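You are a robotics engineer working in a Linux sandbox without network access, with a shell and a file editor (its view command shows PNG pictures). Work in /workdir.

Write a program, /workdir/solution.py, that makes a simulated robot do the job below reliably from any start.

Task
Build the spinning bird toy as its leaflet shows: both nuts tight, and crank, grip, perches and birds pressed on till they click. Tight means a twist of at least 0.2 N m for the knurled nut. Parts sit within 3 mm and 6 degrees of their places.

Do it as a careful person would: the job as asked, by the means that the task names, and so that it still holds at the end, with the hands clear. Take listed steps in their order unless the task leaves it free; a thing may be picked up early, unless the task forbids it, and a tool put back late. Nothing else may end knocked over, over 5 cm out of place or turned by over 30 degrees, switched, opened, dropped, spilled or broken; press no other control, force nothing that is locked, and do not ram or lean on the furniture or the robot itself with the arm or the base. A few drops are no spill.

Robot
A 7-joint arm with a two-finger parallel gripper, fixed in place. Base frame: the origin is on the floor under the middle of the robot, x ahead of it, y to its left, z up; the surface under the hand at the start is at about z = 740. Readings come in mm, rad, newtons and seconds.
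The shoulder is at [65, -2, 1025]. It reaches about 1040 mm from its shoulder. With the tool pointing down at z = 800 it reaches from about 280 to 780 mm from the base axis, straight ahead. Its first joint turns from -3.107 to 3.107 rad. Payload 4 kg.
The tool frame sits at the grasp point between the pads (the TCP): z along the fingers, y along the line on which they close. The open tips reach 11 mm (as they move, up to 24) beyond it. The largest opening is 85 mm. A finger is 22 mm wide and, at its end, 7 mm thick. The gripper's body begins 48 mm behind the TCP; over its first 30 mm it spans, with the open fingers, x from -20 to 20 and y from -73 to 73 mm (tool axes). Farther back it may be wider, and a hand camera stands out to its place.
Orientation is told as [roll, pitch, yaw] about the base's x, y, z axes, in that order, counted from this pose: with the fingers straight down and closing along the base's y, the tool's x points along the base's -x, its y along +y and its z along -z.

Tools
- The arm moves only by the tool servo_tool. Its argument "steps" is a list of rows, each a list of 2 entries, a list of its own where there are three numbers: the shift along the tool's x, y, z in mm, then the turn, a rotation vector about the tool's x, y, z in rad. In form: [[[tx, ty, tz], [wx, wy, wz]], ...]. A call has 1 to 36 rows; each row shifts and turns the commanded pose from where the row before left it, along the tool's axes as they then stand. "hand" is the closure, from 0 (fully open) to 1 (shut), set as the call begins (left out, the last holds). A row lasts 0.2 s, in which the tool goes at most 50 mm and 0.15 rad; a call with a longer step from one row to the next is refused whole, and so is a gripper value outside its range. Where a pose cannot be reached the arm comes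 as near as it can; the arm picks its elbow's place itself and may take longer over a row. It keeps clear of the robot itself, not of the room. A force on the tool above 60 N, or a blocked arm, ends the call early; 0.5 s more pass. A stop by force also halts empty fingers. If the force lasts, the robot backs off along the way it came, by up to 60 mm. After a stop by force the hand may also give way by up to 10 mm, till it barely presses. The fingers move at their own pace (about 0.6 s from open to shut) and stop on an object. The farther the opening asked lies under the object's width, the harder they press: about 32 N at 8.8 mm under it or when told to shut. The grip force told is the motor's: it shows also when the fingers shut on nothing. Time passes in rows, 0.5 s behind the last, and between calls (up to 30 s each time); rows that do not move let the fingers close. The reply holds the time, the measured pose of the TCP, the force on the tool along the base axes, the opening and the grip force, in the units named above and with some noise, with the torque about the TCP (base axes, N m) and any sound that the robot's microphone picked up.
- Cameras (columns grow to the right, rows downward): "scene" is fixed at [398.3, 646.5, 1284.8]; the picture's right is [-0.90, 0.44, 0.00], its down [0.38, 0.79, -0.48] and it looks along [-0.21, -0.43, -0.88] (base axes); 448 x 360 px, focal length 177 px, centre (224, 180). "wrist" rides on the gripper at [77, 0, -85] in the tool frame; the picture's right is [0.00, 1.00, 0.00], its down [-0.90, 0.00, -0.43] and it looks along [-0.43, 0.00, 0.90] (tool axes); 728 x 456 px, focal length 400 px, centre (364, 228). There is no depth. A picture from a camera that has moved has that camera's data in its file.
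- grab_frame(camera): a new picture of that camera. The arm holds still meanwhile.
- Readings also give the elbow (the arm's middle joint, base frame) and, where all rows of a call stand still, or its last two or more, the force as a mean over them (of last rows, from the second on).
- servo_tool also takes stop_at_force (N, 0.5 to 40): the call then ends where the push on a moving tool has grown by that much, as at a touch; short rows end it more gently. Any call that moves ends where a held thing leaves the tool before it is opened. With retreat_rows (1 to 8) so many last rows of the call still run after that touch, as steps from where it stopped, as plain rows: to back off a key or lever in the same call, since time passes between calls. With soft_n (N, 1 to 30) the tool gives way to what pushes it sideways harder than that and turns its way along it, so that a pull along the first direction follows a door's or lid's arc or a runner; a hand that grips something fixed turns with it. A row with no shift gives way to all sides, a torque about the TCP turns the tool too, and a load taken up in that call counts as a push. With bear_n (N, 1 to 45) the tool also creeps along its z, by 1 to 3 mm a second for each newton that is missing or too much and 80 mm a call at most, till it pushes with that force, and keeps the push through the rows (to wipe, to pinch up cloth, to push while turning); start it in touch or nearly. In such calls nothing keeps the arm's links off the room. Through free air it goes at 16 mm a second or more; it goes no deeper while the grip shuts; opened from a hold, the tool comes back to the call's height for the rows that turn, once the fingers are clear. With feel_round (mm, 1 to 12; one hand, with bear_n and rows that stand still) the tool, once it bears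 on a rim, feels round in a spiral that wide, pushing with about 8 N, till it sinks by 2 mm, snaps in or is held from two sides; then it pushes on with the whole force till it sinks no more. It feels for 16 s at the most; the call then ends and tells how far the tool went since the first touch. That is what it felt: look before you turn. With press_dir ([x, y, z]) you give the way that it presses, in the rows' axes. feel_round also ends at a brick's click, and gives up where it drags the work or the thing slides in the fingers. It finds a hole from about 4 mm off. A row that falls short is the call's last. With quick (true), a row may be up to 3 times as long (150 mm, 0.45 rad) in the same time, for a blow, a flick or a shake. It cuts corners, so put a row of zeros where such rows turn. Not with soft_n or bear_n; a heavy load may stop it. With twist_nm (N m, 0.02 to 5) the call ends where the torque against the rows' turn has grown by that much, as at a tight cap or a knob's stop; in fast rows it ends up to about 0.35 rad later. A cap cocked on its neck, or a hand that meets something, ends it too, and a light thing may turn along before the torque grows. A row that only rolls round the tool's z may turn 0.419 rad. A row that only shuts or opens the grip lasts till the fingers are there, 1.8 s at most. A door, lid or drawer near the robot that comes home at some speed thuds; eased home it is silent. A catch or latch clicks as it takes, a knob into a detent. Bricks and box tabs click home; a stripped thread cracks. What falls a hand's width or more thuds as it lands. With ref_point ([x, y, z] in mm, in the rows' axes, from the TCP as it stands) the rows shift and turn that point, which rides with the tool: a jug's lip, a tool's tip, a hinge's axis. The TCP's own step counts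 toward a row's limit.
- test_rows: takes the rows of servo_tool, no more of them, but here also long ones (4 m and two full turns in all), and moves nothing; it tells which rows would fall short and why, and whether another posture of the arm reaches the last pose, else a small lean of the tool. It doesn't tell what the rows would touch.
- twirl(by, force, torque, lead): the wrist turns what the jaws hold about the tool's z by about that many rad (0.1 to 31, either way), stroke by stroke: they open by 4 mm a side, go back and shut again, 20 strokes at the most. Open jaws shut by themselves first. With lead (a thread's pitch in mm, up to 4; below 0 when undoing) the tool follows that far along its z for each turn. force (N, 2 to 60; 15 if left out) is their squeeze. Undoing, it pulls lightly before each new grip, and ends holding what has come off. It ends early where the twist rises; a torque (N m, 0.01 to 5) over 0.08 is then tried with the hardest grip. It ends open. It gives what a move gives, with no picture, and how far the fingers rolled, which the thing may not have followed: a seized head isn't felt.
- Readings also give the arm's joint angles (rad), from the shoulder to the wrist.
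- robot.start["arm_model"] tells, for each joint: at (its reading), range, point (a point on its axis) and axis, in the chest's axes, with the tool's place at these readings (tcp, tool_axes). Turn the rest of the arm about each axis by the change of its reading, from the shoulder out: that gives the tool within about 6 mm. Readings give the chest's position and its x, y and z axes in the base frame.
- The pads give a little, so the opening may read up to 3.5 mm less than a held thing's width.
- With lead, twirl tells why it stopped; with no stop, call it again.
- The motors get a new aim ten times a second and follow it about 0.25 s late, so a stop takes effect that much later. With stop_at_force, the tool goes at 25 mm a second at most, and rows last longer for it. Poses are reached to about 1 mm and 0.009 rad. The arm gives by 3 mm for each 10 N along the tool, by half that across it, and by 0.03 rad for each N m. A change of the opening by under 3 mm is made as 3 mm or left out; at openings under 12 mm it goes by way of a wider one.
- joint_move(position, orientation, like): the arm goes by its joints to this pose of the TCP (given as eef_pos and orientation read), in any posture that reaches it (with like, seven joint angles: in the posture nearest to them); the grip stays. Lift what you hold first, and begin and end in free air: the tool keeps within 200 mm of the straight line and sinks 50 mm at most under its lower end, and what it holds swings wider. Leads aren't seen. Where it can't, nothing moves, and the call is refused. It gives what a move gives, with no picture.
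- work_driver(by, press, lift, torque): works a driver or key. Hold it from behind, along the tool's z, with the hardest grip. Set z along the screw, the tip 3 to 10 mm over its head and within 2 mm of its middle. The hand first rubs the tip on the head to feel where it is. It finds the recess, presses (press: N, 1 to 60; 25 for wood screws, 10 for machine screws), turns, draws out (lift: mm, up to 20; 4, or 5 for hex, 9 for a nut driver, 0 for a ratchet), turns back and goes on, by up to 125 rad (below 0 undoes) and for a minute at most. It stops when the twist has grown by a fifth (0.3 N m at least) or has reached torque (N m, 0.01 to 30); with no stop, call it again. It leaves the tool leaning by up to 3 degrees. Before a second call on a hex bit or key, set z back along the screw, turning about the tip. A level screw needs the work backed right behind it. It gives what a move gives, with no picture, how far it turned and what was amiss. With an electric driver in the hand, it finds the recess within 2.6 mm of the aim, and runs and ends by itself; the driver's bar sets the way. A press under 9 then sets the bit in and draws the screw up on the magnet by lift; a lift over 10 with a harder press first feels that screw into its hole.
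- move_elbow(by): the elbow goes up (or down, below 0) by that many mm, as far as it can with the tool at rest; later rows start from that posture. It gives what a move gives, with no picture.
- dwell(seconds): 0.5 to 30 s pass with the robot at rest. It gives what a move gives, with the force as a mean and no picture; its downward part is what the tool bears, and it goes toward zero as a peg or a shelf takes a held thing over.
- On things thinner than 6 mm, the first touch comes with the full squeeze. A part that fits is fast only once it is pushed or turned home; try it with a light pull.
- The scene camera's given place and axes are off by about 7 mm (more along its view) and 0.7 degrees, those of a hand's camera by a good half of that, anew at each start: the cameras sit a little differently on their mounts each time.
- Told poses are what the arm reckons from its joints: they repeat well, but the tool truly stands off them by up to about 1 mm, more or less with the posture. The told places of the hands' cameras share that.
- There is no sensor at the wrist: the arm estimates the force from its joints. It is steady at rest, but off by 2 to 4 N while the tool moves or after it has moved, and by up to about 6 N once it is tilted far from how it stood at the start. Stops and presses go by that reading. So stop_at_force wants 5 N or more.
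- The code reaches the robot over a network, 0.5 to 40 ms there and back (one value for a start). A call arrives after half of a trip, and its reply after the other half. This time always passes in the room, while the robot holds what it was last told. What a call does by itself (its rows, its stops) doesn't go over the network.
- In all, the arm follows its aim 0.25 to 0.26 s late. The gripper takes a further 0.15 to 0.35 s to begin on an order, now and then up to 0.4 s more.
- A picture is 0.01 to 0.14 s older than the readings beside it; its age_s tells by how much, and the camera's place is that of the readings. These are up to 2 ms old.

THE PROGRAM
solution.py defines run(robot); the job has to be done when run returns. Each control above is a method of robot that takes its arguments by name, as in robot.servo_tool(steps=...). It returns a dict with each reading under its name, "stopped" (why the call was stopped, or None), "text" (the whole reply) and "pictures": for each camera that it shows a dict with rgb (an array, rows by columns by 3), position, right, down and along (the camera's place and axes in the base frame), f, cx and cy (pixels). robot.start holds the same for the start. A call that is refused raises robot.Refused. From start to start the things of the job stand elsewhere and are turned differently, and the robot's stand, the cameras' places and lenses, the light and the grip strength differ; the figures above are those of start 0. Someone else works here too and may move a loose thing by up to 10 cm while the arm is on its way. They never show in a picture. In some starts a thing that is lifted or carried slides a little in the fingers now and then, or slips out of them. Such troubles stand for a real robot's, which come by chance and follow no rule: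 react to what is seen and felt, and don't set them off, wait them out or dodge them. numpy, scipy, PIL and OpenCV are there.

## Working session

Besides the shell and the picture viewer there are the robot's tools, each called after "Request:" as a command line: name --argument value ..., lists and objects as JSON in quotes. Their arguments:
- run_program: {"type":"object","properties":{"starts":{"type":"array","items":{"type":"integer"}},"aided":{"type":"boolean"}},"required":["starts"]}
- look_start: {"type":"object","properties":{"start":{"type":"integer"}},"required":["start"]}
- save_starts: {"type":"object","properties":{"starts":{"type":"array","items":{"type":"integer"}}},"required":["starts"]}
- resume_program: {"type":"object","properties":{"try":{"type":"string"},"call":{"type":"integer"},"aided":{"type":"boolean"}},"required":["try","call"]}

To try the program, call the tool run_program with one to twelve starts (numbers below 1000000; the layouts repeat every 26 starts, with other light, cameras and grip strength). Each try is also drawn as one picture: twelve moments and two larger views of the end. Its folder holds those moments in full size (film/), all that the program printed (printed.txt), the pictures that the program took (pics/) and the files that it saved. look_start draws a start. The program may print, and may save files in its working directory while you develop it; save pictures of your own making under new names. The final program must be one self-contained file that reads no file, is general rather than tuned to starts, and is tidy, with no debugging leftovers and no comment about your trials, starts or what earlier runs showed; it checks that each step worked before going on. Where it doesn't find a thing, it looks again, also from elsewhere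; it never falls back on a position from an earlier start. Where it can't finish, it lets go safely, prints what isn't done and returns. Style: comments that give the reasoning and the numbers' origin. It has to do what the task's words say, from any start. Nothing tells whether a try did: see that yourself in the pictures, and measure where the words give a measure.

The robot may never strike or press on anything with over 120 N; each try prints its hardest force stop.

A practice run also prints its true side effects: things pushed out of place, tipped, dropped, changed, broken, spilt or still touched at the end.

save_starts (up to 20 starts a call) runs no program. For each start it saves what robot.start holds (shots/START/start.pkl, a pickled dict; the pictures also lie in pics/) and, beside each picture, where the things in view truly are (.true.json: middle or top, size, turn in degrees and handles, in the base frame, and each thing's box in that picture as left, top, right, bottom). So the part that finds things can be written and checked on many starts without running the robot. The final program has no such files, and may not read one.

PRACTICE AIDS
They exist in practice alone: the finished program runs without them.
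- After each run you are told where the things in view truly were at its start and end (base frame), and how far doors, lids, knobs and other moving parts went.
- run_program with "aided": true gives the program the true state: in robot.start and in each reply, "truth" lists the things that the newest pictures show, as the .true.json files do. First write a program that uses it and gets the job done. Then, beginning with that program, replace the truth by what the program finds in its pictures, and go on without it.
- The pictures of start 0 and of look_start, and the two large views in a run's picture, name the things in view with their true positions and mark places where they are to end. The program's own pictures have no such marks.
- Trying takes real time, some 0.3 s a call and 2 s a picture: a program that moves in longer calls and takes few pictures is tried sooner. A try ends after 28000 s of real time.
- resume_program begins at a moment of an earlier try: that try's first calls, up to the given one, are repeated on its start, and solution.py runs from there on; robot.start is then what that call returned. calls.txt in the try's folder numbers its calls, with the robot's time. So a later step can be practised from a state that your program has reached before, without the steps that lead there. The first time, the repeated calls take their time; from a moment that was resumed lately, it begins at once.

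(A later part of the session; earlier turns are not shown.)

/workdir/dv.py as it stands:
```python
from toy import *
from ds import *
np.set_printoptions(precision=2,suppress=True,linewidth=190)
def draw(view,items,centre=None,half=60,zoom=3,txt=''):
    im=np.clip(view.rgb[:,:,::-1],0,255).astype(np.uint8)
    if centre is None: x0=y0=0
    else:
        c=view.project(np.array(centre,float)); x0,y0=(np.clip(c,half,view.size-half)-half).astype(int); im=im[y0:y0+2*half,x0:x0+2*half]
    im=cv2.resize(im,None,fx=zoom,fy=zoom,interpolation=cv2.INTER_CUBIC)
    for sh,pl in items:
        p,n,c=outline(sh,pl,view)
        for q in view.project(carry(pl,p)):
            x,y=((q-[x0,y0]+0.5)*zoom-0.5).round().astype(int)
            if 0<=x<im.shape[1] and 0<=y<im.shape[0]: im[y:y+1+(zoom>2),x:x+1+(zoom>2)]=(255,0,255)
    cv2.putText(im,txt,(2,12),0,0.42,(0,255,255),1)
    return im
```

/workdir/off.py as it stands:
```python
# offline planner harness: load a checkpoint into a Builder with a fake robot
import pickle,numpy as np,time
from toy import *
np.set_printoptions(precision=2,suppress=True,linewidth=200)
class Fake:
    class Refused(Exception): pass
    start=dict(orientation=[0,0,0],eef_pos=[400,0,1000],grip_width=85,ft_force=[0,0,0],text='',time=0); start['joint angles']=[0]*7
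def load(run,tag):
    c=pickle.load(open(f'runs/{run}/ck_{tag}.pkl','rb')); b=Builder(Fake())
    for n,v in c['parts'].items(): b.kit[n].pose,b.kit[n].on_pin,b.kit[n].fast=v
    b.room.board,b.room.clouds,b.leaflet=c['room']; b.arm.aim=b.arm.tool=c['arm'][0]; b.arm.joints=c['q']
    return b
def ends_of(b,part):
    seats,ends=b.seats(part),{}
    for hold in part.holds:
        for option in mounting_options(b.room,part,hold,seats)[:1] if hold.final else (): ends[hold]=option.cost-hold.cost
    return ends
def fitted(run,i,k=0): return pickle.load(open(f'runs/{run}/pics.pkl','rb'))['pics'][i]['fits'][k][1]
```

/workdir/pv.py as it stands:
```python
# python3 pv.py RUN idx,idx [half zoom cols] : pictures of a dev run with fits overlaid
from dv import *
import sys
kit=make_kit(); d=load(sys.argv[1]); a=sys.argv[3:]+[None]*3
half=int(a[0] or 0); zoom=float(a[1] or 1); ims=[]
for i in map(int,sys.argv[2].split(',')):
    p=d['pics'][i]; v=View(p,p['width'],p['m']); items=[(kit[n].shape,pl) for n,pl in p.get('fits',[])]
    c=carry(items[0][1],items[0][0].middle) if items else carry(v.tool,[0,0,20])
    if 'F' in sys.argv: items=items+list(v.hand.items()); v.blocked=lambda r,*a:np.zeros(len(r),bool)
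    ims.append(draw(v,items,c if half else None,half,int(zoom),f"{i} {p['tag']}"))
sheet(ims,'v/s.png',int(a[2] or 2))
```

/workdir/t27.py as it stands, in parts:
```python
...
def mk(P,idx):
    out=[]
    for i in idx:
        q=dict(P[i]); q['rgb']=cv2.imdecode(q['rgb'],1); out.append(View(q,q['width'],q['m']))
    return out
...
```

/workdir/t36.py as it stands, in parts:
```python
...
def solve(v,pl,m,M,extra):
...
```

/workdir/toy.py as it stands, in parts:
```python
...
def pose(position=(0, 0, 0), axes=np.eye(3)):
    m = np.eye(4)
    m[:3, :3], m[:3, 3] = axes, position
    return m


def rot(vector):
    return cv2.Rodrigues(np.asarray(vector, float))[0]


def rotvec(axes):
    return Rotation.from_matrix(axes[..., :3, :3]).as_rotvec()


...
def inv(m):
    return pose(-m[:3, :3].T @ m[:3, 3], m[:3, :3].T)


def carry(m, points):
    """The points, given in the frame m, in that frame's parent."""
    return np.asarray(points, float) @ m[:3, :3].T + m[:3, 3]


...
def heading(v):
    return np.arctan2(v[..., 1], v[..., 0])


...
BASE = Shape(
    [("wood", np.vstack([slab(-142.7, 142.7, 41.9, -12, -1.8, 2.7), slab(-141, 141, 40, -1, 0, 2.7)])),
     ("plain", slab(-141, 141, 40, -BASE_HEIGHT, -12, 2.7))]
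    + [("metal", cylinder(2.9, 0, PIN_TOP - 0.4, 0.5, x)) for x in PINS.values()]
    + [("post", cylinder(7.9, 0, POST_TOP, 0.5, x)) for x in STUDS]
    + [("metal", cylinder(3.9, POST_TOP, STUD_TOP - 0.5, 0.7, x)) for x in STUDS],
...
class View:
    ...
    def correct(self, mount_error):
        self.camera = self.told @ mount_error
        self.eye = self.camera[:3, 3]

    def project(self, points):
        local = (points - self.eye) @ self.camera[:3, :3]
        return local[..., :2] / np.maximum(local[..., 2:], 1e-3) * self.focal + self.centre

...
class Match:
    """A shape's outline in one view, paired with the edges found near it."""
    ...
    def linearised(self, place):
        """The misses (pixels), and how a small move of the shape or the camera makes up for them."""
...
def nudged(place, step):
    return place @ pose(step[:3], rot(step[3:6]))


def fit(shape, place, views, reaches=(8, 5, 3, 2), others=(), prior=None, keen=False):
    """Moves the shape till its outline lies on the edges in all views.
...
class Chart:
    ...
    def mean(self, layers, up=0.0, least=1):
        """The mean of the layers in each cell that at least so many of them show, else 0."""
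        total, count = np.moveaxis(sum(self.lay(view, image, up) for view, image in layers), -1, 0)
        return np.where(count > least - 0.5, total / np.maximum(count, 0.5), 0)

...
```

```bash
cd /workdir && cat > t37.py <<'EOF'
from off import *
from t27 import mk
import sys,glob
from multiprocessing import Pool
def cal2(shape, place, views, passes=2, verbose=False):
    mount_error = np.eye(4)
    for view in views: view.correct(mount_error)
    for reach in (3,)*passes+(2, 2, 2):
        matches = []
        for view in views:
            own = place
            if reach == 3:
                own, q = fit(shape, place, [view], (16, 10, 6, 4), prior=(place, place, [5, 5, 5, 0.02, 0.02, 0.03]))
                if verbose: d=inv(view.camera)@own@inv(place)@view.camera; print('   own',round(q,2),(inv(place)@own)[:3,3],np.degrees(rotvec(inv(place)@own)))
            matches.append(Match(shape, own, view, reach))
        sure = np.concatenate([match.sure for match in matches])
        for scale in (20, 3, 1, 0.5) if reach == 3 else (0.5, 0.5):
            misses, *rows = map(np.concatenate, zip(*[match.linearised(place) for match in matches]))
            rows, weights = np.hstack(rows), sure / (1 + (misses / scale) ** 2)
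            damping = np.diag([0.3] * 3 + [300.0] * 3 + [0.3] * 3 + [1e4] * 3)
            step = np.linalg.solve(rows.T @ (rows * weights[:, None]) + damping, rows.T @ (weights * misses))
            place, mount_error = nudged(place, step), nudged(mount_error, step[6:])
            for view in views: view.correct(mount_error)
            if verbose: print(reach,scale,np.mean(sure * np.exp(-(misses / 1.2) ** 2)).round(2),mount_error[:3,3],np.degrees(rotvec(mount_error)),place[:3,3],place[2,:3])
    return mount_error, place, np.mean(sure * np.exp(-(misses / 1.2) ** 2))
if __name__=='__main__':
  for run,idx in (('022_start191',range(13,21)),('022_start191',range(34,42))):
    P=pickle.load(open(f'runs/{run}/pics.pkl','rb'))['pics']; idx=list(idx)
    v=mk(P,idx); pl=P[idx[0]]['fits'][0][1]
    print(run, [ (k,P[idx[0]][k]) for k in P[idx[0]] if k not in('rgb','fits')])
    cal2(BASE,pl,v,2,True)
EOF
python3 t37.py; sed -n 1,205p src/p3_arm.py
```

```text
022_start191 [('position', array([ 561.8,  333.9, 1028.9])), ('right', array([ 0.51, -0.86, -0.07])), ('down', array([-0.84, -0.51,  0.19])), ('along', array([-0.19, -0.04, -0.98])), ('f', 399.5), ('cx', 364.0), ('cy', 228.0), ('age_s', 0.044), ('width', 85.1), ('tool', array([[  0.84,   0.51,   0.19, 512.82],
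       [  0.48,  -0.86,   0.18, 312.56],
       [  0.25,  -0.07,  -0.97, 928.28],
       [  0.  ,   0.  ,   0.  ,   1.  ]])), ('m', array([[1., 0., 0., 0.],
       [0., 1., 0., 0.],
       [0., 0., 1., 0.],
       [0., 0., 0., 1.]])), ('tag', 'calibrate base 0.52;'), ('truth', None)]
   own 0.91 [-2.05  0.97 -0.22] [-0.01  0.04 -2.04]
   own 0.81 [0.4  2.76 2.2 ] [ 0.1   0.65 -1.89]
   own 0.85 [3.29 1.78 0.94] [ 0.19  0.75 -2.08]
   own 0.82 [0.34 2.06 2.16] [ 0.15  1.17 -1.98]
   own 0.86 [-3.14 -1.33 -2.74] [ 0.12  0.73 -2.1 ]
   own 0.8 [ 0.13 -2.63 -0.98] [ 0.87  0.42 -1.73]
   own 0.87 [ 0.99 -3.07 -2.11] [ 0.59  0.21 -1.97]
   own 0.83 [ 3.   -0.49  2.02] [ 0.85  0.65 -1.58]
3 20 0.09 [4.18 0.27 0.21] [ 0.2  -0.11 -1.22] [536.38 337.84 770.35] [0.01 0.01 1.  ]
3 3 0.45 [4.35 0.12 0.27] [ 0.17 -0.13 -1.33] [536.38 337.84 770.41] [0.01 0.01 1.  ]
3 1 0.45 [ 4.5  -0.    0.23] [ 0.13 -0.15 -1.57] [536.37 337.86 770.5 ] [0.01 0.01 1.  ]
3 0.5 0.47 [ 4.57 -0.05  0.18] [ 0.1  -0.15 -1.78] [536.34 337.87 770.61] [0.01 0.01 1.  ]
   own 0.91 [ 0.8   0.4  -0.27] [0.39 0.34 0.07]
   own 0.81 [ 0.28 -0.25  0.76] [ 1.06 -0.33 -0.19]
   own 0.88 [ 0.9  -0.79  0.59] [ 0.43 -0.06 -0.03]
   own 0.82 [-0.51 -0.24  0.21] [ 0.2  -0.23 -0.31]
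   own 0.86 [-0.48 -0.95 -0.44] [-0.75  0.64 -0.21]
   own 0.8 [-0.25  0.57  0.22] [-0.39 -0.06 -0.25]
   own 0.87 [-0.96 -0.14 -1.05] [ 0.16 -0.54  0.02]
   own 0.83 [0.43 0.9  0.69] [-0.26 -0.17 -0.09]
3 20 0.48 [4.24 0.14 0.36] [ 0.19 -0.12 -1.17] [536.39 337.82 770.33] [0.01 0.01 1.  ]
3 3 0.44 [4.37 0.05 0.34] [ 0.16 -0.14 -1.27] [536.39 337.82 770.36] [0.01 0.01 1.  ]
3 1 0.45 [ 4.51 -0.05  0.28] [ 0.13 -0.16 -1.51] [536.38 337.84 770.45] [0.01 0.01 1.  ]
3 0.5 0.47 [ 4.59 -0.08  0.23] [ 0.1  -0.16 -1.72] [536.35 337.86 770.55] [0.01 0.01 1.  ]
2 0.5 0.5 [ 4.61 -0.1   0.17] [ 0.08 -0.16 -1.85] [536.32 337.85 770.65] [0.01 0.01 1.  ]
2 0.5 0.51 [ 4.6  -0.11  0.12] [ 0.06 -0.15 -1.95] [536.28 337.85 770.73] [0.01 0.01 1.  ]
2 0.5 0.51 [ 4.57 -0.11  0.06] [ 0.04 -0.13 -2.04] [536.24 337.84 770.81] [0.01 0.01 1.  ]
2 0.5 0.52 [ 4.53 -0.1   0.01] [ 0.03 -0.12 -2.1 ] [536.21 337.84 770.87] [0.01 0.01 1.  ]
2 0.5 0.52 [ 4.51 -0.08 -0.03] [ 0.02 -0.1  -2.15] [536.18 337.84 770.92] [0.01 0.01 1.  ]
2 0.5 0.52 [ 4.49 -0.06 -0.07] [ 0.01 -0.1  -2.18] [536.16 337.84 770.96] [0.01 0.01 1.  ]
022_start191 [('position', array([ 568.6,  333.3, 1029.9])), ('right', array([ 0.51, -0.86, -0.06])), ('down', array([-0.84, -0.51,  0.19])), ('along', array([-0.19, -0.04, -0.98])), ('f', 399.5), ('cx', 364.0), ('cy', 228.0), ('age_s', 0.042), ('width', 85.1), ('tool', array([[  0.84,   0.51,   0.19, 519.78],
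       [  0.48,  -0.86,   0.18, 312.1 ],
       [  0.25,  -0.06,  -0.97, 929.28],
       [  0.  ,   0.  ,   0.  ,   1.  ]])), ('m', array([[1., 0., 0., 0.],
       [0., 1., 0., 0.],
       [0., 0., 1., 0.],
       [0., 0., 0., 1.]])), ('tag', 'calibrate base 0.65;'), ('truth', None)]
   own 0.9 [-2.17  0.92 -0.61] [-0.1  -0.21 -0.66]
   own 0.82 [0.87 2.28 1.12] [-0.12  0.23 -0.5 ]
   own 0.88 [3.13 1.75 0.44] [-0.    0.42 -0.71]
   own 0.81 [1.35 2.39 1.98] [ 0.09  0.63 -0.64]
   own 0.88 [-3.43  0.12 -2.5 ] [ 0.1   0.24 -0.57]
   own 0.88 [-1.19 -2.14 -1.42] [ 0.41  0.17 -0.35]
   own 0.88 [ 1.17 -2.53 -2.87] [ 0.37 -0.18 -0.56]
   own 0.81 [ 0.89 -1.47 -1.59] [ 0.89  0.11 -0.34]
3 20 0.11 [4.12 0.9  0.04] [ 0.13 -0.23 -0.85] [536.06 337.26 771.28] [0.01 0.01 1.  ]
3 3 0.61 [ 4.19  0.89 -0.01] [ 0.14 -0.24 -0.89] [536.06 337.24 771.32] [0.01 0.01 1.  ]
3 1 0.61 [ 4.26  0.89 -0.18] [ 0.13 -0.27 -0.88] [536.04 337.21 771.41] [0.01 0.01 1.  ]
3 0.5 0.62 [ 4.34  0.89 -0.29] [ 0.13 -0.3  -0.85] [536.03 337.2  771.46] [0.01 0.01 1.  ]
   own 0.91 [ 0.29 -0.12 -0.12] [ 0.18  0.23 -0.01]
   own 0.82 [ 0.54 -0.66  0.3 ] [ 0.52 -0.16 -0.13]
   own 0.89 [ 0.72 -0.22  0.62] [ 0.16 -0.06 -0.11]
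   own 0.81 [0.06 0.31 0.59] [ 0.33 -0.03 -0.18]
   own 0.88 [-1.23 -0.24 -0.17] [-0.3   0.53  0.06]
   own 0.88 [-0.54  0.18  0.61] [-0.32  0.29 -0.02]
   own 0.9 [ 0.09  0.16 -1.32] [-0.11 -0.47  0.01]
   own 0.81 [-0.3   0.43  0.31] [ 0.3  -0.34  0.  ]
3 20 0.63 [4.13 0.93 0.14] [ 0.15 -0.22 -0.89] [536.08 337.26 771.19] [0.01 0.01 1.  ]
3 3 0.61 [4.14 0.95 0.04] [ 0.16 -0.22 -0.9 ] [536.07 337.23 771.25] [0.01 0.01 1.  ]
3 1 0.62 [ 4.2   0.94 -0.12] [ 0.15 -0.25 -0.89] [536.05 337.2  771.34] [0.01 0.01 1.  ]
3 0.5 0.62 [ 4.26  0.93 -0.23] [ 0.14 -0.28 -0.86] [536.05 337.19 771.4 ] [0.01 0.01 1.  ]
2 0.5 0.64 [ 4.33  0.9  -0.31] [ 0.13 -0.31 -0.82] [536.03 337.18 771.46] [0.01 0.01 1.  ]
2 0.5 0.64 [ 4.37  0.88 -0.37] [ 0.12 -0.32 -0.8 ] [536.02 337.18 771.51] [0.01 0.01 1.  ]
2 0.5 0.64 [ 4.4   0.86 -0.43] [ 0.11 -0.33 -0.77] [536.01 337.18 771.55] [0.01 0.01 1.  ]
2 0.5 0.64 [ 4.43  0.84 -0.47] [ 0.11 -0.34 -0.76] [536.   337.18 771.59] [0.01 0.01 1.  ]
2 0.5 0.65 [ 4.45  0.83 -0.5 ] [ 0.1  -0.35 -0.74] [536.   337.18 771.62] [0.01 0.01 1.  ]
2 0.5 0.65 [ 4.46  0.82 -0.53] [ 0.1  -0.36 -0.73] [535.99 337.18 771.64] [0.01 0.01 1.  ]


# ----------------------------------------------------------------------------------------------
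# The arm
# ----------------------------------------------------------------------------------------------

# Link lengths, read off robot.start["arm_model"] with all joints at zero.
SHOULDER = np.array([60.0, 0.0, 1025.0])
UPPER_ARM, FOREARM, WRIST_TO_TCP = 420.8, 314.4, 309.5
OPEN = 85.0                          # the largest opening
ROW_MM, ROW_RAD, ROW_ROLL = 48.0, 0.145, 0.40     # just under what one row may do
MAX_ROWS = 36


class Trouble(Exception):
    """A step did not go as planned; the caller looks again and retries."""


def wrist_of(tool):
    return tool[..., :3, 3] - WRIST_TO_TCP * tool[..., :3, 2]


def posture(tools):
    """Shoulder-to-wrist distance, the wrist's bend and the elbow's place, with the elbow up."""
    wrist = wrist_of(tools)
    span = length(wrist - SHOULDER)
    along = unit(wrist - SHOULDER)
    up = unit(Z - along * along[..., 2:])
    run = (UPPER_ARM ** 2 - FOREARM ** 2 + span ** 2) / (2 * span)
    rise = np.sqrt(np.maximum(UPPER_ARM ** 2 - run ** 2, 0))
    elbow = SHOULDER + along * run[..., None] + up * rise[..., None]
    return span, angle_between(wrist - elbow, tools[..., :3, 2]), elbow


def spin_of(tools):
    """The tool's turn about the vertical, leaving aside its lean."""
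    return np.arctan2(-tools[..., 1, 0] - tools[..., 0, 1], tools[..., 1, 1] - tools[..., 0, 0])


def lean_of(tool):
    return swing(-Z, tool[:3, 2])


def tool_axes(lean, spin):
    return rot(lean) @ rot(Z * spin) @ DOWN


def last_joint(tools):
    """Where joint 7 stands for these poses, roughly: at 0 the camera is on the far side."""
    return wrap(spin_of(tools) - heading(wrist_of(tools) - SHOULDER) - np.pi)


def strain(tools):
    """How near poses are to the arm's limits: 0 is at ease, from 1 on they are out of reach."""
    span, bend, _ = posture(tools)
    return np.max([(span - 680) / 48, (340 - span) / 70, (bend - 1.65) / 0.33,
                   (np.abs(last_joint(tools)) - 2.5) / 0.5, 0 * span], axis=0)


def outlook(towards):
    """A pose higher than anything on the table, with the camera looking out in that direction."""
    return pose(SHOULDER + 450 * level(towards) + 65 * Z,
                tool_axes(np.cross(level(towards), Z) * rad(40), towards + np.pi))


def between(a, b, share):
    """The pose that lies this share of the way from a to b."""
    turn = rotvec(a[:3, :3].T @ b[:3, :3])
    return pose(a[:3, 3] + share * (b[:3, 3] - a[:3, 3]), a[:3, :3] @ rot(turn * share))


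def rows_along(poses, step=ROW_MM, turn_step=ROW_RAD):
    """servo_tool rows that lead from the first pose through all the others."""
    rows = []
    for a, b in zip(poses, poses[1:]):
        distance, angle = apart(a, b)
        only_rolls = distance < 1e-6 and angle_between(a[:3, 2], b[:3, 2]) < 1e-6
        limit = max(turn_step, ROW_ROLL) if only_rolls and turn_step >= ROW_RAD else turn_step
        count = int(np.ceil(max(distance / step, angle / limit) - 1e-6))
        for k in range(count):
            row = inv(between(a, b, k / count)) @ between(a, b, (k + 1) / count)
            shift = np.round(row[:3, 3], 6)
            rows.append([shift.tolist(), np.round(rotvec(row), 7).tolist()])
    return rows


# A reading lies up to 0.5 mm and 0.0045 rad off the commanded pose; these are the variances.
READING_NOISE = np.diag([0.4 ** 2] * 3 + [0.003 ** 2] * 3)


class Arm:
    """The robot's controls, in terms of poses in the base frame.

    Rows count from the commanded pose, which is never told. A small error in its orientation
    grows to millimetres over a long move, so a Kalman filter tracks it from the readings.
    """

    def __init__(self, robot):
        self.robot = robot
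        self.bias = np.zeros(3)      # the told TCP's offset against the told camera places
        self.clicks = 0
        self.why = ""  #DEV
        self.read(robot.start)
        self.forget_aim()

    def read(self, reply):
        self.reply = reply
        axes = Rotation.from_euler("xyz", reply["orientation"]).as_matrix() @ DOWN
        self.tool = pose(np.array(reply["eef_pos"]) - self.bias, axes)
        self.joints = np.array(reply["joint angles"])
        self.width = reply["grip_width"]
        self.force = np.array(reply["ft_force"])
        self.clicks += any(line.startswith("heard") and ("snap" in line or "click" in line)
                           for line in reply["text"].splitlines())
        return reply

    def rebias(self, tool, share):
        """Moves the readings that share of the way to the tool's place as the camera has it."""
        shift = share * (tool[:3, 3] - self.tool[:3, 3])
        self.bias, self.tool, self.aim = self.bias - shift, moved(self.tool, shift), moved(self.aim, shift)

    def forget_aim(self):
        self.aim, self.doubt = self.tool, 9 * READING_NOISE

    def track_aim(self, goal, in_free_air):
        carried = np.eye(6)
        carried[:3, 3:] = np.cross(goal[:3, 3] - self.aim[:3, 3], np.eye(3))
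        self.aim, self.doubt = goal, carried @ self.doubt @ carried.T + 0.02 * READING_NOISE
        if in_free_air:
            miss = np.r_[self.tool[:3, 3] - goal[:3, 3], rotvec(self.tool @ inv(goal))]
            weighed = np.linalg.inv(self.doubt + READING_NOISE)
            if miss @ weighed @ miss > 40:    # far beyond chance: the robot has reset its aim
                return self.forget_aim()
            gain = self.doubt @ weighed
            fix = gain @ miss
            self.aim = pose(goal[:3, 3] + fix[:3], rot(fix[3:]) @ goal[:3, :3])
            self.doubt = self.doubt - gain @ self.doubt

    def call(self, control, **arguments):
        """Runs a control that leaves the commanded pose wherever it has ended."""
        self.read(getattr(self.robot, control)(**arguments))
        self.forget_aim()
        return self.reply

    def follow(self, poses, step=ROW_MM, turn_step=ROW_RAD, width=None, rest=0, touch=False, **options):
        """Goes through the poses. Returns False if the arm was stopped or fell short.

        touch: the move may end in contact, where the reading is no guide to the commanded pose.
        """
        rows = rows_along([self.aim] + list(poses), step, turn_step)
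        rows += [[[0, 0, 0], [0, 0, 0]]] * max(rest, not rows)
        if width is not None:
            options["hand"] = float(np.clip(1 - width / OPEN, 0, 1))
        for first in range(0, len(rows), MAX_ROWS):
            reply = self.read(self.robot.servo_tool(steps=rows[first:first + MAX_ROWS], **options))
            if reply["stopped"] or "out of reach" in reply["text"]:
                self.forget_aim()
                return False
        if "bear_n" in options or "soft_n" in options:
            self.forget_aim()
        else:
            self.track_aim(poses[-1] if len(poses) else self.aim, not touch)
        return True

    def go(self, poses, **options):
        if not self.follow(poses, **options):
            raise Trouble(f"the arm stopped short ({self.reply['stopped'] or 'out of reach'})")

    def feel_to(self, goal, force):
        """Goes to the goal until something is met. Returns the distance that is left.

        The force estimate drifts, so a stop only counts once the tool gets no farther.
        """
        for _ in range(4):
            before = self.tool
            if self.follow([goal], step=3, stop_at_force=force, touch=True) or apart(before, self.tool)[0] < 1:
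                break
        return apart(goal, self.tool)[0]

    def is_twisted(self):
        """Whether the posture has drifted from the one planned for: elbow up, wrist bent down."""
        return abs(self.joints[2]) > 1.0 or abs(self.joints[4]) > 1.5 or self.joints[5] < 0

    def untwist(self, towards):
        """Goes by the joints to the outlook in that direction; only for use high above the table."""
        goal = outlook(towards)
        angles = Rotation.from_matrix(goal[:3, :3] @ DOWN).as_euler("xyz")
        try:
            self.call("joint_move", position=goal[:3, 3].tolist(), orientation=angles.tolist(),
                      like=[towards, -0.1, 0, 2.0, 0, 0.5, 0])
        except self.robot.Refused:
            return False
        return True

    def reaches(self, poses):
        """Asks the robot whether it can go through these poses from where it stands."""
        for step, turn_step in ((80, 0.3), (160, 0.5), (400, 1.0)):
            rows = rows_along([self.aim] + list(poses), step, turn_step)
            if len(rows) <= MAX_ROWS:
                break
        try:
            self.why = self.robot.test_rows(steps=rows)["text"][:200] if rows else ""  #DEV
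            return not rows or "every row is in reach" in self.robot.test_rows(steps=rows)["text"]
        except self.robot.Refused:
            return False
```

```bash
cd /workdir; ls runs/022_start191 runs/022_start191/pics | head -40; head -60 runs/022_start191/calls.txt | cut -c1-220; cat exp/dev.py
```

```text
runs/022_start191:
calls.txt
ck_blue_bird.pkl
ck_blue_gear.pkl
ck_blue_perch.pkl
ck_bridge.pkl
ck_crank.pkl
ck_first_nut.pkl
ck_green_gear.pkl
ck_grip.pkl
ck_red_bird.pkl
ck_red_gear.pkl
ck_red_perch.pkl
ck_second_nut.pkl
ck_yellow_bird.pkl
ck_yellow_gear.pkl
ck_yellow_perch.pkl
film
film.png
log.txt
pics
pics.pkl
printed.txt
solution.py

runs/022_start191/pics:
000_scene.json
000_scene.png
000_wrist.json
000_wrist.png
006_wrist.json
006_wrist.png
010_wrist.json
010_wrist.png
015_wrist.json
015_wrist.png
019_wrist.json
019_wrist.png
024_wrist.json
024_wrist.png
1 9.6 s joint_move
2 9.6 s test_rows
3 9.6 s test_rows
4 10.5 s servo_tool
5 10.5 s grab_frame
6 10.6 s test_rows
7 10.6 s test_rows
8 12.7 s servo_tool
9 12.7 s grab_frame
10 12.7 s test_rows
11 12.7 s test_rows
12 14.8 s servo_tool
13 14.8 s grab_frame
14 14.9 s test_rows
15 14.9 s test_rows
16 16.9 s servo_tool
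17 16.9 s grab_frame
18 17.8 s test_rows
19 17.9 s test_rows
20 20.5 s servo_tool
21 20.6 s grab_frame
22 20.6 s test_rows
23 20.6 s test_rows
24 21.9 s servo_tool
25 21.9 s grab_frame
26 22.0 s test_rows
27 22.0 s test_rows
28 23.3 s servo_tool
29 23.3 s grab_frame
30 23.4 s test_rows
31 23.4 s test_rows
32 24.7 s servo_tool
33 24.7 s grab_frame
34 24.7 s test_rows
35 24.8 s test_rows
36 26.8 s servo_tool
37 26.8 s grab_frame
38 26.9 s test_rows
39 26.9 s test_rows
40 28.2 s servo_tool
41 28.2 s grab_frame
42 28.3 s test_rows
43 28.3 s test_rows
44 34.6 s servo_tool
45 34.6 s grab_frame
46 34.6 s test_rows
47 34.6 s test_rows
48 35.7 s servo_tool
49 35.8 s grab_frame
50 35.8 s test_rows
51 35.8 s test_rows
52 37.3 s servo_tool
53 37.3 s grab_frame
54 39.4 s test_rows
55 39.4 s test_rows
56 42.5 s servo_tool
57 42.6 s grab_frame
58 42.6 s test_rows
59 42.6 s test_rows
60 45.8 s servo_tool
import pickle,time,sys,traceback
np.set_printoptions(precision=2,suppress=True,linewidth=200)
class Dev(Builder):
    pics=[]; tries=0
    def snap(self):
        v=super().snap(); p=dict(self.frame['pictures']['wrist']); p.update(width=self.arm.width,tool=self.arm.tool,m=self.mount_error,tag='',truth=None)
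        p['rgb']=cv2.imencode('.png',p['rgb'])[1]; v.index=len(self.pics); self.pics.append(p); return v
    def log(self,what,*w):
        t=f"{self.arm.reply['time']:.0f} {what}"
        if len(w)==4 and isinstance(w[3],list) and w[3] and isinstance(w[3][0],View):
            part,q,place,views=w; ref=views[0].tool@self.held if what=='hold' else part.pose if part.pose is not None else place
            d=inv(views[0].tool if what=='hold' else np.eye(4))[:3,:3]; m=part.shape.middle
            if what=='candidate' and q<0.45: return
            print(t,part.name,f'q{q:.2f}','at',np.round(carry(place,m)).astype(int),'d',np.round(d@(place[:3,3]-ref[:3,3]),1),np.round(np.degrees(d@rotvec(place@inv(ref))),1),f'tilt {np.degrees(np.arccos(np.clip(place[2,2],-1,1))):.1f}','pics',[v.index for v in views],getattr(self,'extra',''))
            self.extra=''
            for v in views: self.pics[v.index]['tag']+=f'{what} {part.name} {q:.2f};'; self.pics[v.index].setdefault('fits',[]).append((part.name,place))
        elif what=='slid': self.extra=f'tight {w[1]:.2f} loose {w[2]:.2f}'+(' SLID' if w[2]>max(w[1]+0.14,0.5) else '')
        elif what=='survey': print(t,'missing',[n for n,p in self.kit.items() if p.pose is None],'board',self.room.board[:2,3],np.degrees(heading(self.room.board[:3,0])).round(1),'leaflet',carry(inv(self.room.board),self.leaflet[:3,3]),'strain',stud_strain(self.base.pose).round(2))
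        elif what=='plan': print(t,w[0].name,w[1],[(round(float(c),1),o,np.round(z,2).tolist()) for c,o,z in w[2][:1]])
        else: print(t,*[x.name if isinstance(x,Part) else np.round(x,2) if isinstance(x,(float,tuple,np.ndarray)) else x for x in w])
        sys.stdout.flush()
    def checkpoint(self,tag):
        self.arm.follow([])
        print('CHECKPOINT',tag,self.arm.reply['time'],f'cpu {time.process_time():.0f}')
        pickle.dump(dict(time=self.arm.reply['time'],q=self.arm.joints,parts={n:(p.pose,p.on_pin,p.fast) for n,p in self.kit.items()},room=(self.room.board,self.room.clouds,self.leaflet),m=self.mount_error,arm=(self.arm.aim,self.arm.doubt,self.arm.bias),tag=tag),open(f'ck_{tag}.pkl'.replace(' ','_'),'wb'))
    def restore(self):
        import glob
        if self.robot.start['time']<1: return None
        C=[pickle.load(open(f,'rb')) for f in glob.glob('/workdir/runs/*/ck_*.pkl')]
        c=min(C,key=lambda c:abs(c['time']-self.robot.start['time'])*0.01+length(c['q']-self.arm.joints))
        print('restored',c['tag'],c['time'],self.robot.start['time'],length(c['q']-self.arm.joints))
        for n,v in c['parts'].items(): self.kit[n].pose,self.kit[n].on_pin,self.kit[n].fast=v
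        self.room.board,self.room.clouds,self.leaflet=c['room']; self.mount_error=c['m']; self.arm.aim,self.arm.doubt,self.arm.bias=c['arm']; self.arm.read(self.robot.start)
        return c['tag']
    def save(self): pickle.dump(dict(pics=self.pics),open('pics.pkl','wb'))
    def state(self,tag,goal=None):
        a=self.arm; r=a.reply; self.log(tag,'pos',np.round(a.tool[:3,3]-goal[:3,3],1),'F',np.round(a.force,1),'w',a.width,(r['stopped'] or '')[:60],[l for l in r['text'].splitlines() if not l.startswith(('time','eef','orient','ft_','torque','grip_','joint a','elbow','chest','joints allow','stopped','mean f'))])
def dev_run(robot,cls=Dev,until=None):
    b=cls(robot); real=sys.stdout; sys.stdout=open('log.txt','w'); msg='done'
    try:
        tag=b.restore()
        if tag is None: b.persist(b.survey); b.persist(b.place_base)
        names=list(b.kit)[1:]
        for n in names[names.index(tag) if tag else 0:]:
            b.checkpoint(n)
            if n==until: break
            b.persist(b.mount,b.kit[n])
    except Exception as e: traceback.print_exc(file=sys.stdout); msg=repr(e)
    try: b.withdraw()
    except Exception as e: traceback.print_exc(file=sys.stdout)
    b.save(); print('END',msg,b.arm.reply['time']); sys.stdout.flush(); sys.stdout=real; print(msg)
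```

```bash
cd /workdir && cat > t38.py <<'EOF'
from off import *
from t27 import mk
import sys,glob
from scipy.optimize import least_squares
def own(run,idx):
    P=pickle.load(open(f'runs/{run}/pics.pkl','rb'))['pics']
    v=mk(P,idx); pl=P[idx[0]]['fits'][0][1]
    for x in v: x.correct(np.eye(4))
    M=[];O=[]
    for x in v:
        p2,q2=fit(BASE,pl,[x],(16,10,6,4),prior=(pl,pl,[5,5,5,.02,.02,.03])); p2,q2=fit(BASE,p2,[x],(3,2,2,2)); a=Match(BASE,p2,x,2)
        a.sure=a.sure*(np.abs(a.linearised(p2)[0])<1.2); M.append(a); O.append(p2)
    return P,v,pl,M,O
def solve(v,pl,M,extra):
    f0=v[0].focal; c0=v[0].centre.copy(); m=np.eye(4); S=np.array([1,1,1,.01,.01,.01])
    def res(x,per=False):
        r=[]
        for k,(w,a) in enumerate(zip(v,M)):
            w.correct(nudged(m,x[6:12]*S)); 
            w.focal=f0*(1+x[12]*.01*extra[0]); px=w.project(carry(nudged(pl,x[:6]*S),a.points))
            rr=np.sum((px-c0)**2,1)/f0**2; px=c0+(px-c0)*(1+x[13]*.01*extra[1]*rr[:,None])+x[14:16]*extra[2]
            r.append(np.sum((a.found-px)*a.normals,1)*a.sure)
        return r if per else np.concatenate(r)
    s=least_squares(res,np.zeros(16)); r=res(s.x)
    print(extra,'rms',r.std().round(2),[a.std().round(2).item() for a in res(s.x,True)],s.x[6:],nudged(pl,s.x[:6]*S)[2,:4])
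    res(np.zeros(16))
if __name__=='__main__':
  for run,idx in (('022_start191',range(13,21)),('022_start191',range(34,42)),('021_start158',range(13,21)),('022_start177',range(13,21))):
    P,v,pl,M,O=own(run,list(idx)); print(run,v[0].focal,[round(P[i].get('age_s',-1),2) for i in idx],'own rms',[(a.linearised(p)[0]*a.sure).std().round(2).item() for a,p in zip(M,O)])
    for e in ((0,0,0),(1,0,0),(1,1,0),(1,1,1)): solve(v,pl,M,e)
EOF
python3 t38.py
```

```text
022_start191 399.5 [0.04, 0.04, 0.03, 0.04, 0.04, 0.04, 0.02, 0.02] own rms [0.29, 0.23, 0.31, 0.22, 0.33, 0.3, 0.28, 0.3]
(0, 0, 0) rms 1.29 [1.14, 0.65, 1.43, 0.47, 1.59, 1.21, 1.5, 1.56] [ 4.36  0.02  0.35  0.25 -0.26 -1.9   0.    0.    0.    0.  ] [  0.01   0.01   1.   770.49]
(1, 0, 0) rms 1.29 [1.17, 0.64, 1.4, 0.51, 1.57, 1.19, 1.51, 1.55] [ 4.31  0.03  0.93  0.25 -0.24 -1.91 -0.34  0.    0.    0.  ] [  0.01   0.01   1.   770.54]
(1, 1, 0) rms 1.29 [1.17, 0.63, 1.42, 0.51, 1.57, 1.18, 1.51, 1.54] [ 4.31 -0.01  1.31  0.23 -0.24 -1.92 -0.43 -0.36  0.    0.  ] [  0.01   0.01   1.   770.54]
(1, 1, 1) rms 1.26 [1.29, 0.71, 1.37, 0.57, 1.52, 1.12, 1.45, 1.42] [ 4.58  0.25  0.07 -0.6   0.16 -1.9   0.2  -0.3   2.2   4.1 ] [  0.     0.01   1.   770.42]
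022_start191 399.5 [0.04, 0.05, 0.05, 0.04, 0.02, 0.04, 0.04, 0.04] own rms [0.28, 0.24, 0.25, 0.26, 0.29, 0.29, 0.3, 0.26]
(0, 0, 0) rms 0.92 [0.48, 0.77, 0.82, 0.99, 1.25, 0.77, 0.81, 1.1] [ 4.26  0.91  0.07  0.25 -0.43 -1.49  0.    0.    0.    0.  ] [  0.01   0.01   1.   771.27]
(1, 0, 0) rms 0.9 [0.43, 0.74, 0.78, 0.97, 1.15, 0.75, 0.91, 1.03] [ 4.12  0.99  2.29  0.29 -0.37 -1.53 -1.19  0.    0.    0.  ] [  0.01   0.01   1.   771.38]
(1, 1, 0) rms 0.89 [0.42, 0.75, 0.76, 0.97, 1.16, 0.75, 0.9, 1.02] [ 4.15  1.02  1.99  0.3  -0.39 -1.5  -1.16  0.5   0.    0.  ] [  0.01   0.01   1.   771.38]
(1, 1, 1) rms 0.86 [0.47, 0.7, 0.71, 0.97, 1.12, 0.78, 0.81, 0.91] [ 4.5   1.43  0.4  -0.28  0.32 -1.7  -0.35  0.36  3.51  3.34] [  0.01   0.01   1.   771.24]
021_start158 399.5 [0.03, 0.03, 0.04, 0.06, 0.03, 0.03, 0.02, 0.05] own rms [0.31, 0.32, 0.34, 0.36, 0.21, 0.24, 0.32, 0.26]
(0, 0, 0) rms 0.75 [0.69, 0.59, 1.22, 0.6, 0.74, 0.6, 0.76, 0.53] [-0.06 -2.3  -2.86 -0.61 -0.92  0.56  0.    0.    0.    0.  ] [  0.01  -0.     1.   770.33]
(1, 0, 0) rms 0.74 [0.62, 0.56, 1.21, 0.63, 0.78, 0.62, 0.75, 0.48] [-0.13 -2.31 -4.05 -0.61 -0.87  0.38  0.7   0.    0.    0.  ] [  0.01  -0.     1.   770.28]
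(1, 1, 0) rms 0.74 [0.62, 0.56, 1.21, 0.64, 0.77, 0.61, 0.74, 0.49] [-0.11 -2.34 -3.71 -0.63 -0.88  0.4   0.6  -0.23  0.    0.  ] [  0.01  -0.     1.   770.29]
(1, 1, 1) rms 0.72 [0.55, 0.58, 1.16, 0.7, 0.77, 0.59, 0.69, 0.45] [ 0.18 -2.31 -3.18 -0.8  -0.55  0.51  0.29 -0.03  2.04  0.83] [  0.01  -0.     1.   770.26]
022_start177 399.5 [0.03, 0.04, 0.03, 0.04, 0.05, 0.04, 0.03, 0.03] own rms [0.31, 0.29, 0.25, 0.25, 0.29, 0.24, 0.29, 0.24]
(0, 0, 0) rms 0.37 [0.4, 0.35, 0.27, 0.37, 0.41, 0.46, 0.3, 0.33] [-3.1   0.46  0.94  0.55 -0.11  0.42  0.    0.    0.    0.  ] [ -0.    -0.     1.   771.03]
(1, 0, 0) rms 0.37 [0.4, 0.35, 0.27, 0.37, 0.41, 0.46, 0.3, 0.33] [-3.1   0.46  0.96  0.55 -0.11  0.42 -0.01  0.    0.    0.  ] [ -0.    -0.     1.   771.03]
(1, 1, 0) rms 0.37 [0.4, 0.35, 0.27, 0.36, 0.41, 0.46, 0.3, 0.33] [-3.11  0.43  1.04  0.54 -0.1   0.42  0.01 -0.28  0.    0.  ] [ -0.    -0.     1.   771.04]
(1, 1, 1) rms 0.37 [0.42, 0.34, 0.27, 0.34, 0.4, 0.44, 0.3, 0.34] [-3.23  0.49  0.89  0.42 -0.22  0.38  0.07 -0.27 -0.75  0.62] [ -0.    -0.     1.   771.04]
```

```bash
cd /workdir && cat > t39.py <<'EOF'
from t38 import *
import json
run='022_start191'
m=pose([4.3,0.5,0.1],rot(np.array([.25,-.35,-1.0])*.01))
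for idx in (range(13,21),range(34,42)):
    P,v,pl,M,O=own(run,list(idx))
    for i,x,o in zip(idx,v,O):
        w=x.told@m@inv(x.told)@o
        print(i,w[:3,3],np.degrees(np.r_[w[:2,2],heading(w[:3,0])]),'cam',x.told[:3,3],x.told[:3,2],'tool-vs-cam',(inv(x.tool)@P[i]['tool'])[:3,3],np.degrees(rotvec(inv(x.tool)@P[i]['tool'])))
EOF
python3 t39.py; head -30 runs/022_start191/log.txt | cut -c1-250; python3 pv.py 022_start191 13,14,15,16,17,18,19,20
```

```text
13 [537.02 337.34 770.49] [ -0.76  -0.22 -44.6 ] cam [ 561.8  333.9 1028.9] [-0.19 -0.04 -0.98] tool-vs-cam [-0.15 -0.07 -0.39] [-0.03 -0.09  0.06]
14 [536.16 337.59 771.5 ] [ -0.93  -0.43 -44.64] cam [514.4 221.9 932.9] [ 0.01  0.62 -0.78] tool-vs-cam [-0.09  0.11 -0.24] [ 0.   -0.03  0.03]
15 [536.42 336.89 771.31] [ -0.77  -0.3  -44.67] cam [496.3 304.8 964.7] [ 0.18  0.26 -0.95] tool-vs-cam [-0.08  0.1  -0.05] [-0.09 -0.04  0.05]
16 [535.59 338.26 770.9 ] [ -0.51  -0.47 -44.7 ] cam [394.1 261.6 938. ] [ 0.56  0.42 -0.72] tool-vs-cam [ 0.14  0.06 -0.04] [-0.07 -0.02  0.11]
17 [535.06 337.3  770.29] [  0.03  -0.28 -44.62] cam [423.9 396.6 927.5] [ 0.49 -0.37 -0.79] tool-vs-cam [-0.21  0.02 -0.24] [-0.05 -0.14  0.08]
18 [536.22 338.26 771.57] [ -0.53  -0.34 -44.47] cam [396.9 384.6 909.2] [ 0.72 -0.3  -0.63] tool-vs-cam [-0.18  0.09 -0.08] [ 0.13 -0.06  0.04]
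19 [535.77 338.15 769.85] [ -0.89  -0.03 -44.55] cam [477.1 309.8 929.1] [ 0.42  0.13 -0.9 ] tool-vs-cam [ 0.09 -0.06 -0.12] [-0.02 -0.04  0.11]
20 [537.33 338.28 771.63] [ -0.78  -0.36 -44.44] cam [384.6 389.8 938.7] [ 0.72 -0.18 -0.67] tool-vs-cam [ 0.05 -0.19 -0.  ] [0.05 0.03 0.05]
34 [536.78 336.7  770.85] [ -0.64  -0.25 -44.7 ] cam [ 568.6  333.3 1029.9] [-0.19 -0.04 -0.98] tool-vs-cam [ 0.09 -0.14 -0.3 ] [-0.02 -0.12  0.1 ]
35 [536.09 336.13 771.1 ] [ -0.87  -0.29 -44.74] cam [520.2 222.1 934. ] [ 0.02  0.62 -0.78] tool-vs-cam [-0.1  -0.01 -0.09] [-0.13 -0.05  0.09]
36 [536.1  336.19 771.49] [ -0.63  -0.22 -44.78] cam [503.1 304.2 964.7] [ 0.17  0.26 -0.95] tool-vs-cam [-0.18 -0.18 -0.3 ] [-0.08  0.01  0.06]
37 [536.38 337.05 771.44] [ -0.66  -0.34 -44.88] cam [399.6 260.1 937.4] [ 0.56  0.42 -0.72] tool-vs-cam [-0.05 -0.38 -0.13] [-0.06 -0.07  0.06]
38 [535.69 337.95 771.33] [ -0.04  -0.21 -44.57] cam [429.3 394.8 927.8] [ 0.49 -0.37 -0.79] tool-vs-cam [ 0.18  0.23 -0.22] [ 0.03 -0.11 -0.03]
39 [536.21 338.16 771.75] [ -0.3   -0.25 -44.55] cam [415.8 395.1 917.6] [ 0.64 -0.37 -0.68] tool-vs-cam [-0.14 -0.1  -0.17] [ 0.02 -0.    0.04]
40 [536.02 337.73 769.89] [ -0.75   0.11 -44.6 ] cam [482.8 309.2 928.7] [ 0.42  0.13 -0.9 ] tool-vs-cam [ 0.28 -0.15 -0.09] [ 0.   -0.04  0.11]
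41 [536.16 338.4  771.46] [ -1.06  -0.37 -44.55] cam [391.3 283.6 939. ] [ 0.71  0.19 -0.68] tool-vs-cam [-0.04 -0.07 -0.1 ] [0.03 0.   0.07]
63 calibrate base q0.52 at [536 338 778] d [3.4 0.4 0.2] [-0.2 -0.8  2.2] tilt 0.8 pics [13, 14, 15, 16, 17, 18, 19, 20] 
63 TROUBLE the views of the base do not agree None
126 calibrate base q0.65 at [536 337 779] d [-3.1  0.5  0.9] [ 0.1 -0.6  0.7] tilt 0.6 pics [34, 35, 36, 37, 38, 39, 40, 41] 
126 candidate bridge q0.55 at [446 245 760] d [0. 0. 0.] [0. 0. 0.] tilt 3.8 pics [29, 30, 28] 
126 candidate bridge q0.66 at [446 245 761] d [0. 0. 0.] [0. 0. 0.] tilt 2.8 pics [29, 30] 
126 candidate green gear q0.83 at [135 516 767] d [0. 0. 0.] [0. 0. 0.] tilt 0.2 pics [32, 33] 
126 candidate red gear q0.78 at [316 399 768] d [0. 0. 0.] [0. 0. 0.] tilt 0.3 pics [31, 30, 32] 
126 candidate yellow gear q0.72 at [275 668 770] d [0. 0. 0.] [0. 0. 0.] tilt 1.3 pics [33, 32, 31] 
126 candidate blue gear q0.73 at [308 529 769] d [0. 0. 0.] [0. 0. 0.] tilt 0.5 pics [32, 31, 33] 
126 candidate crank q0.59 at [744 291 759] d [0. 0. 0.] [0. 0. 0.] tilt 95.4 pics [28, 27, 26] 
126 candidate crank q0.66 at [743 291 760] d [0. 0. 0.] [0. 0. 0.] tilt 87.9 pics [28, 27] 
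126 candidate blue perch q0.75 at [686 252 759] d [0. 0. 0.] [0. 0. 0.] tilt 85.0 pics [28, 27, 26] 
126 candidate yellow perch q0.58 at [678 181 788] d [0. 0. 0.] [0. 0. 0.] tilt 0.6 pics [27, 28, 26] 
126 candidate red perch q0.80 at [731 235 806] d [0. 0. 0.] [0. 0. 0.] tilt 0.7 pics [28, 27, 26] 
126 candidate blue bird q0.74 at [747 -47 760] d [0. 0. 0.] [0. 0. 0.] tilt 86.4 pics [25, 26] 
126 candidate yellow bird q0.68 at [786  37 765] d [0. 0. 0.] [0. 0. 0.] tilt 89.4 pics [25, 26] 
126 candidate red bird q0.61 at [902 185 756] d [0. 0. 0.] [0. 0. 0.] tilt 85.1 pics [25, 26] 
126 candidate red bird q0.61 at [902 186 755] d [0. 0. 0.] [0. 0. 0.] tilt 85.2 pics [25, 26] 
126 candidate red bird q0.61 at [902 185 756] d [0. 0. 0.] [0. 0. 0.] tilt 85.1 pics [25, 26] 
126 candidate grip q0.75 at [381 166 753] d [0. 0. 0.] [0. 0. 0.] tilt 4.3 pics [29, 30, 28] 
126 candidate first nut q0.60 at [507 501 759] d [0. 0. 0.] [0. 0. 0.] tilt 19.6 pics [30, 31, 29] 
126 candidate first nut q0.70 at [427 646 749] d [0. 0. 0.] [0. 0. 0.] tilt 3.7 pics [32, 31] 
126 candidate second nut q0.60 at [507 501 759] d [0. 0. 0.] [0. 0. 0.] tilt 19.6 pics [30, 31, 29] 
126 survey missing [] board [510.28 301.79] -45.0 leaflet [  3.98 235.42 -10.  ] strain -1.02
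CHECKPOINT green gear 154.4 cpu 40
160 measure green gear q0.69 at [134 517 769] d [-1.3  1.2  0.6] [ 0.1 -0.4  0.1] tilt 0.4 pics [42, 43] 
160 plan green gear 5 [(0.7, 36.7, [-0.0, -0.0, -1.0])]
166 pregrasp green gear q0.91 at [134 517 769] d [ 0.5 -0.3  0.1] [  0.2   0.2 -45.1] tilt 0.3 pics [44] 
170 closed green gear 17.9 [0.41 0.  ] [1.  1.3 0.8]
170 hold green gear q0.89 at [135 516 768] d [-0.5  0.3 -0. ] [-0.1 -0.1  0.2] tilt 0.2 pics [45] 
```

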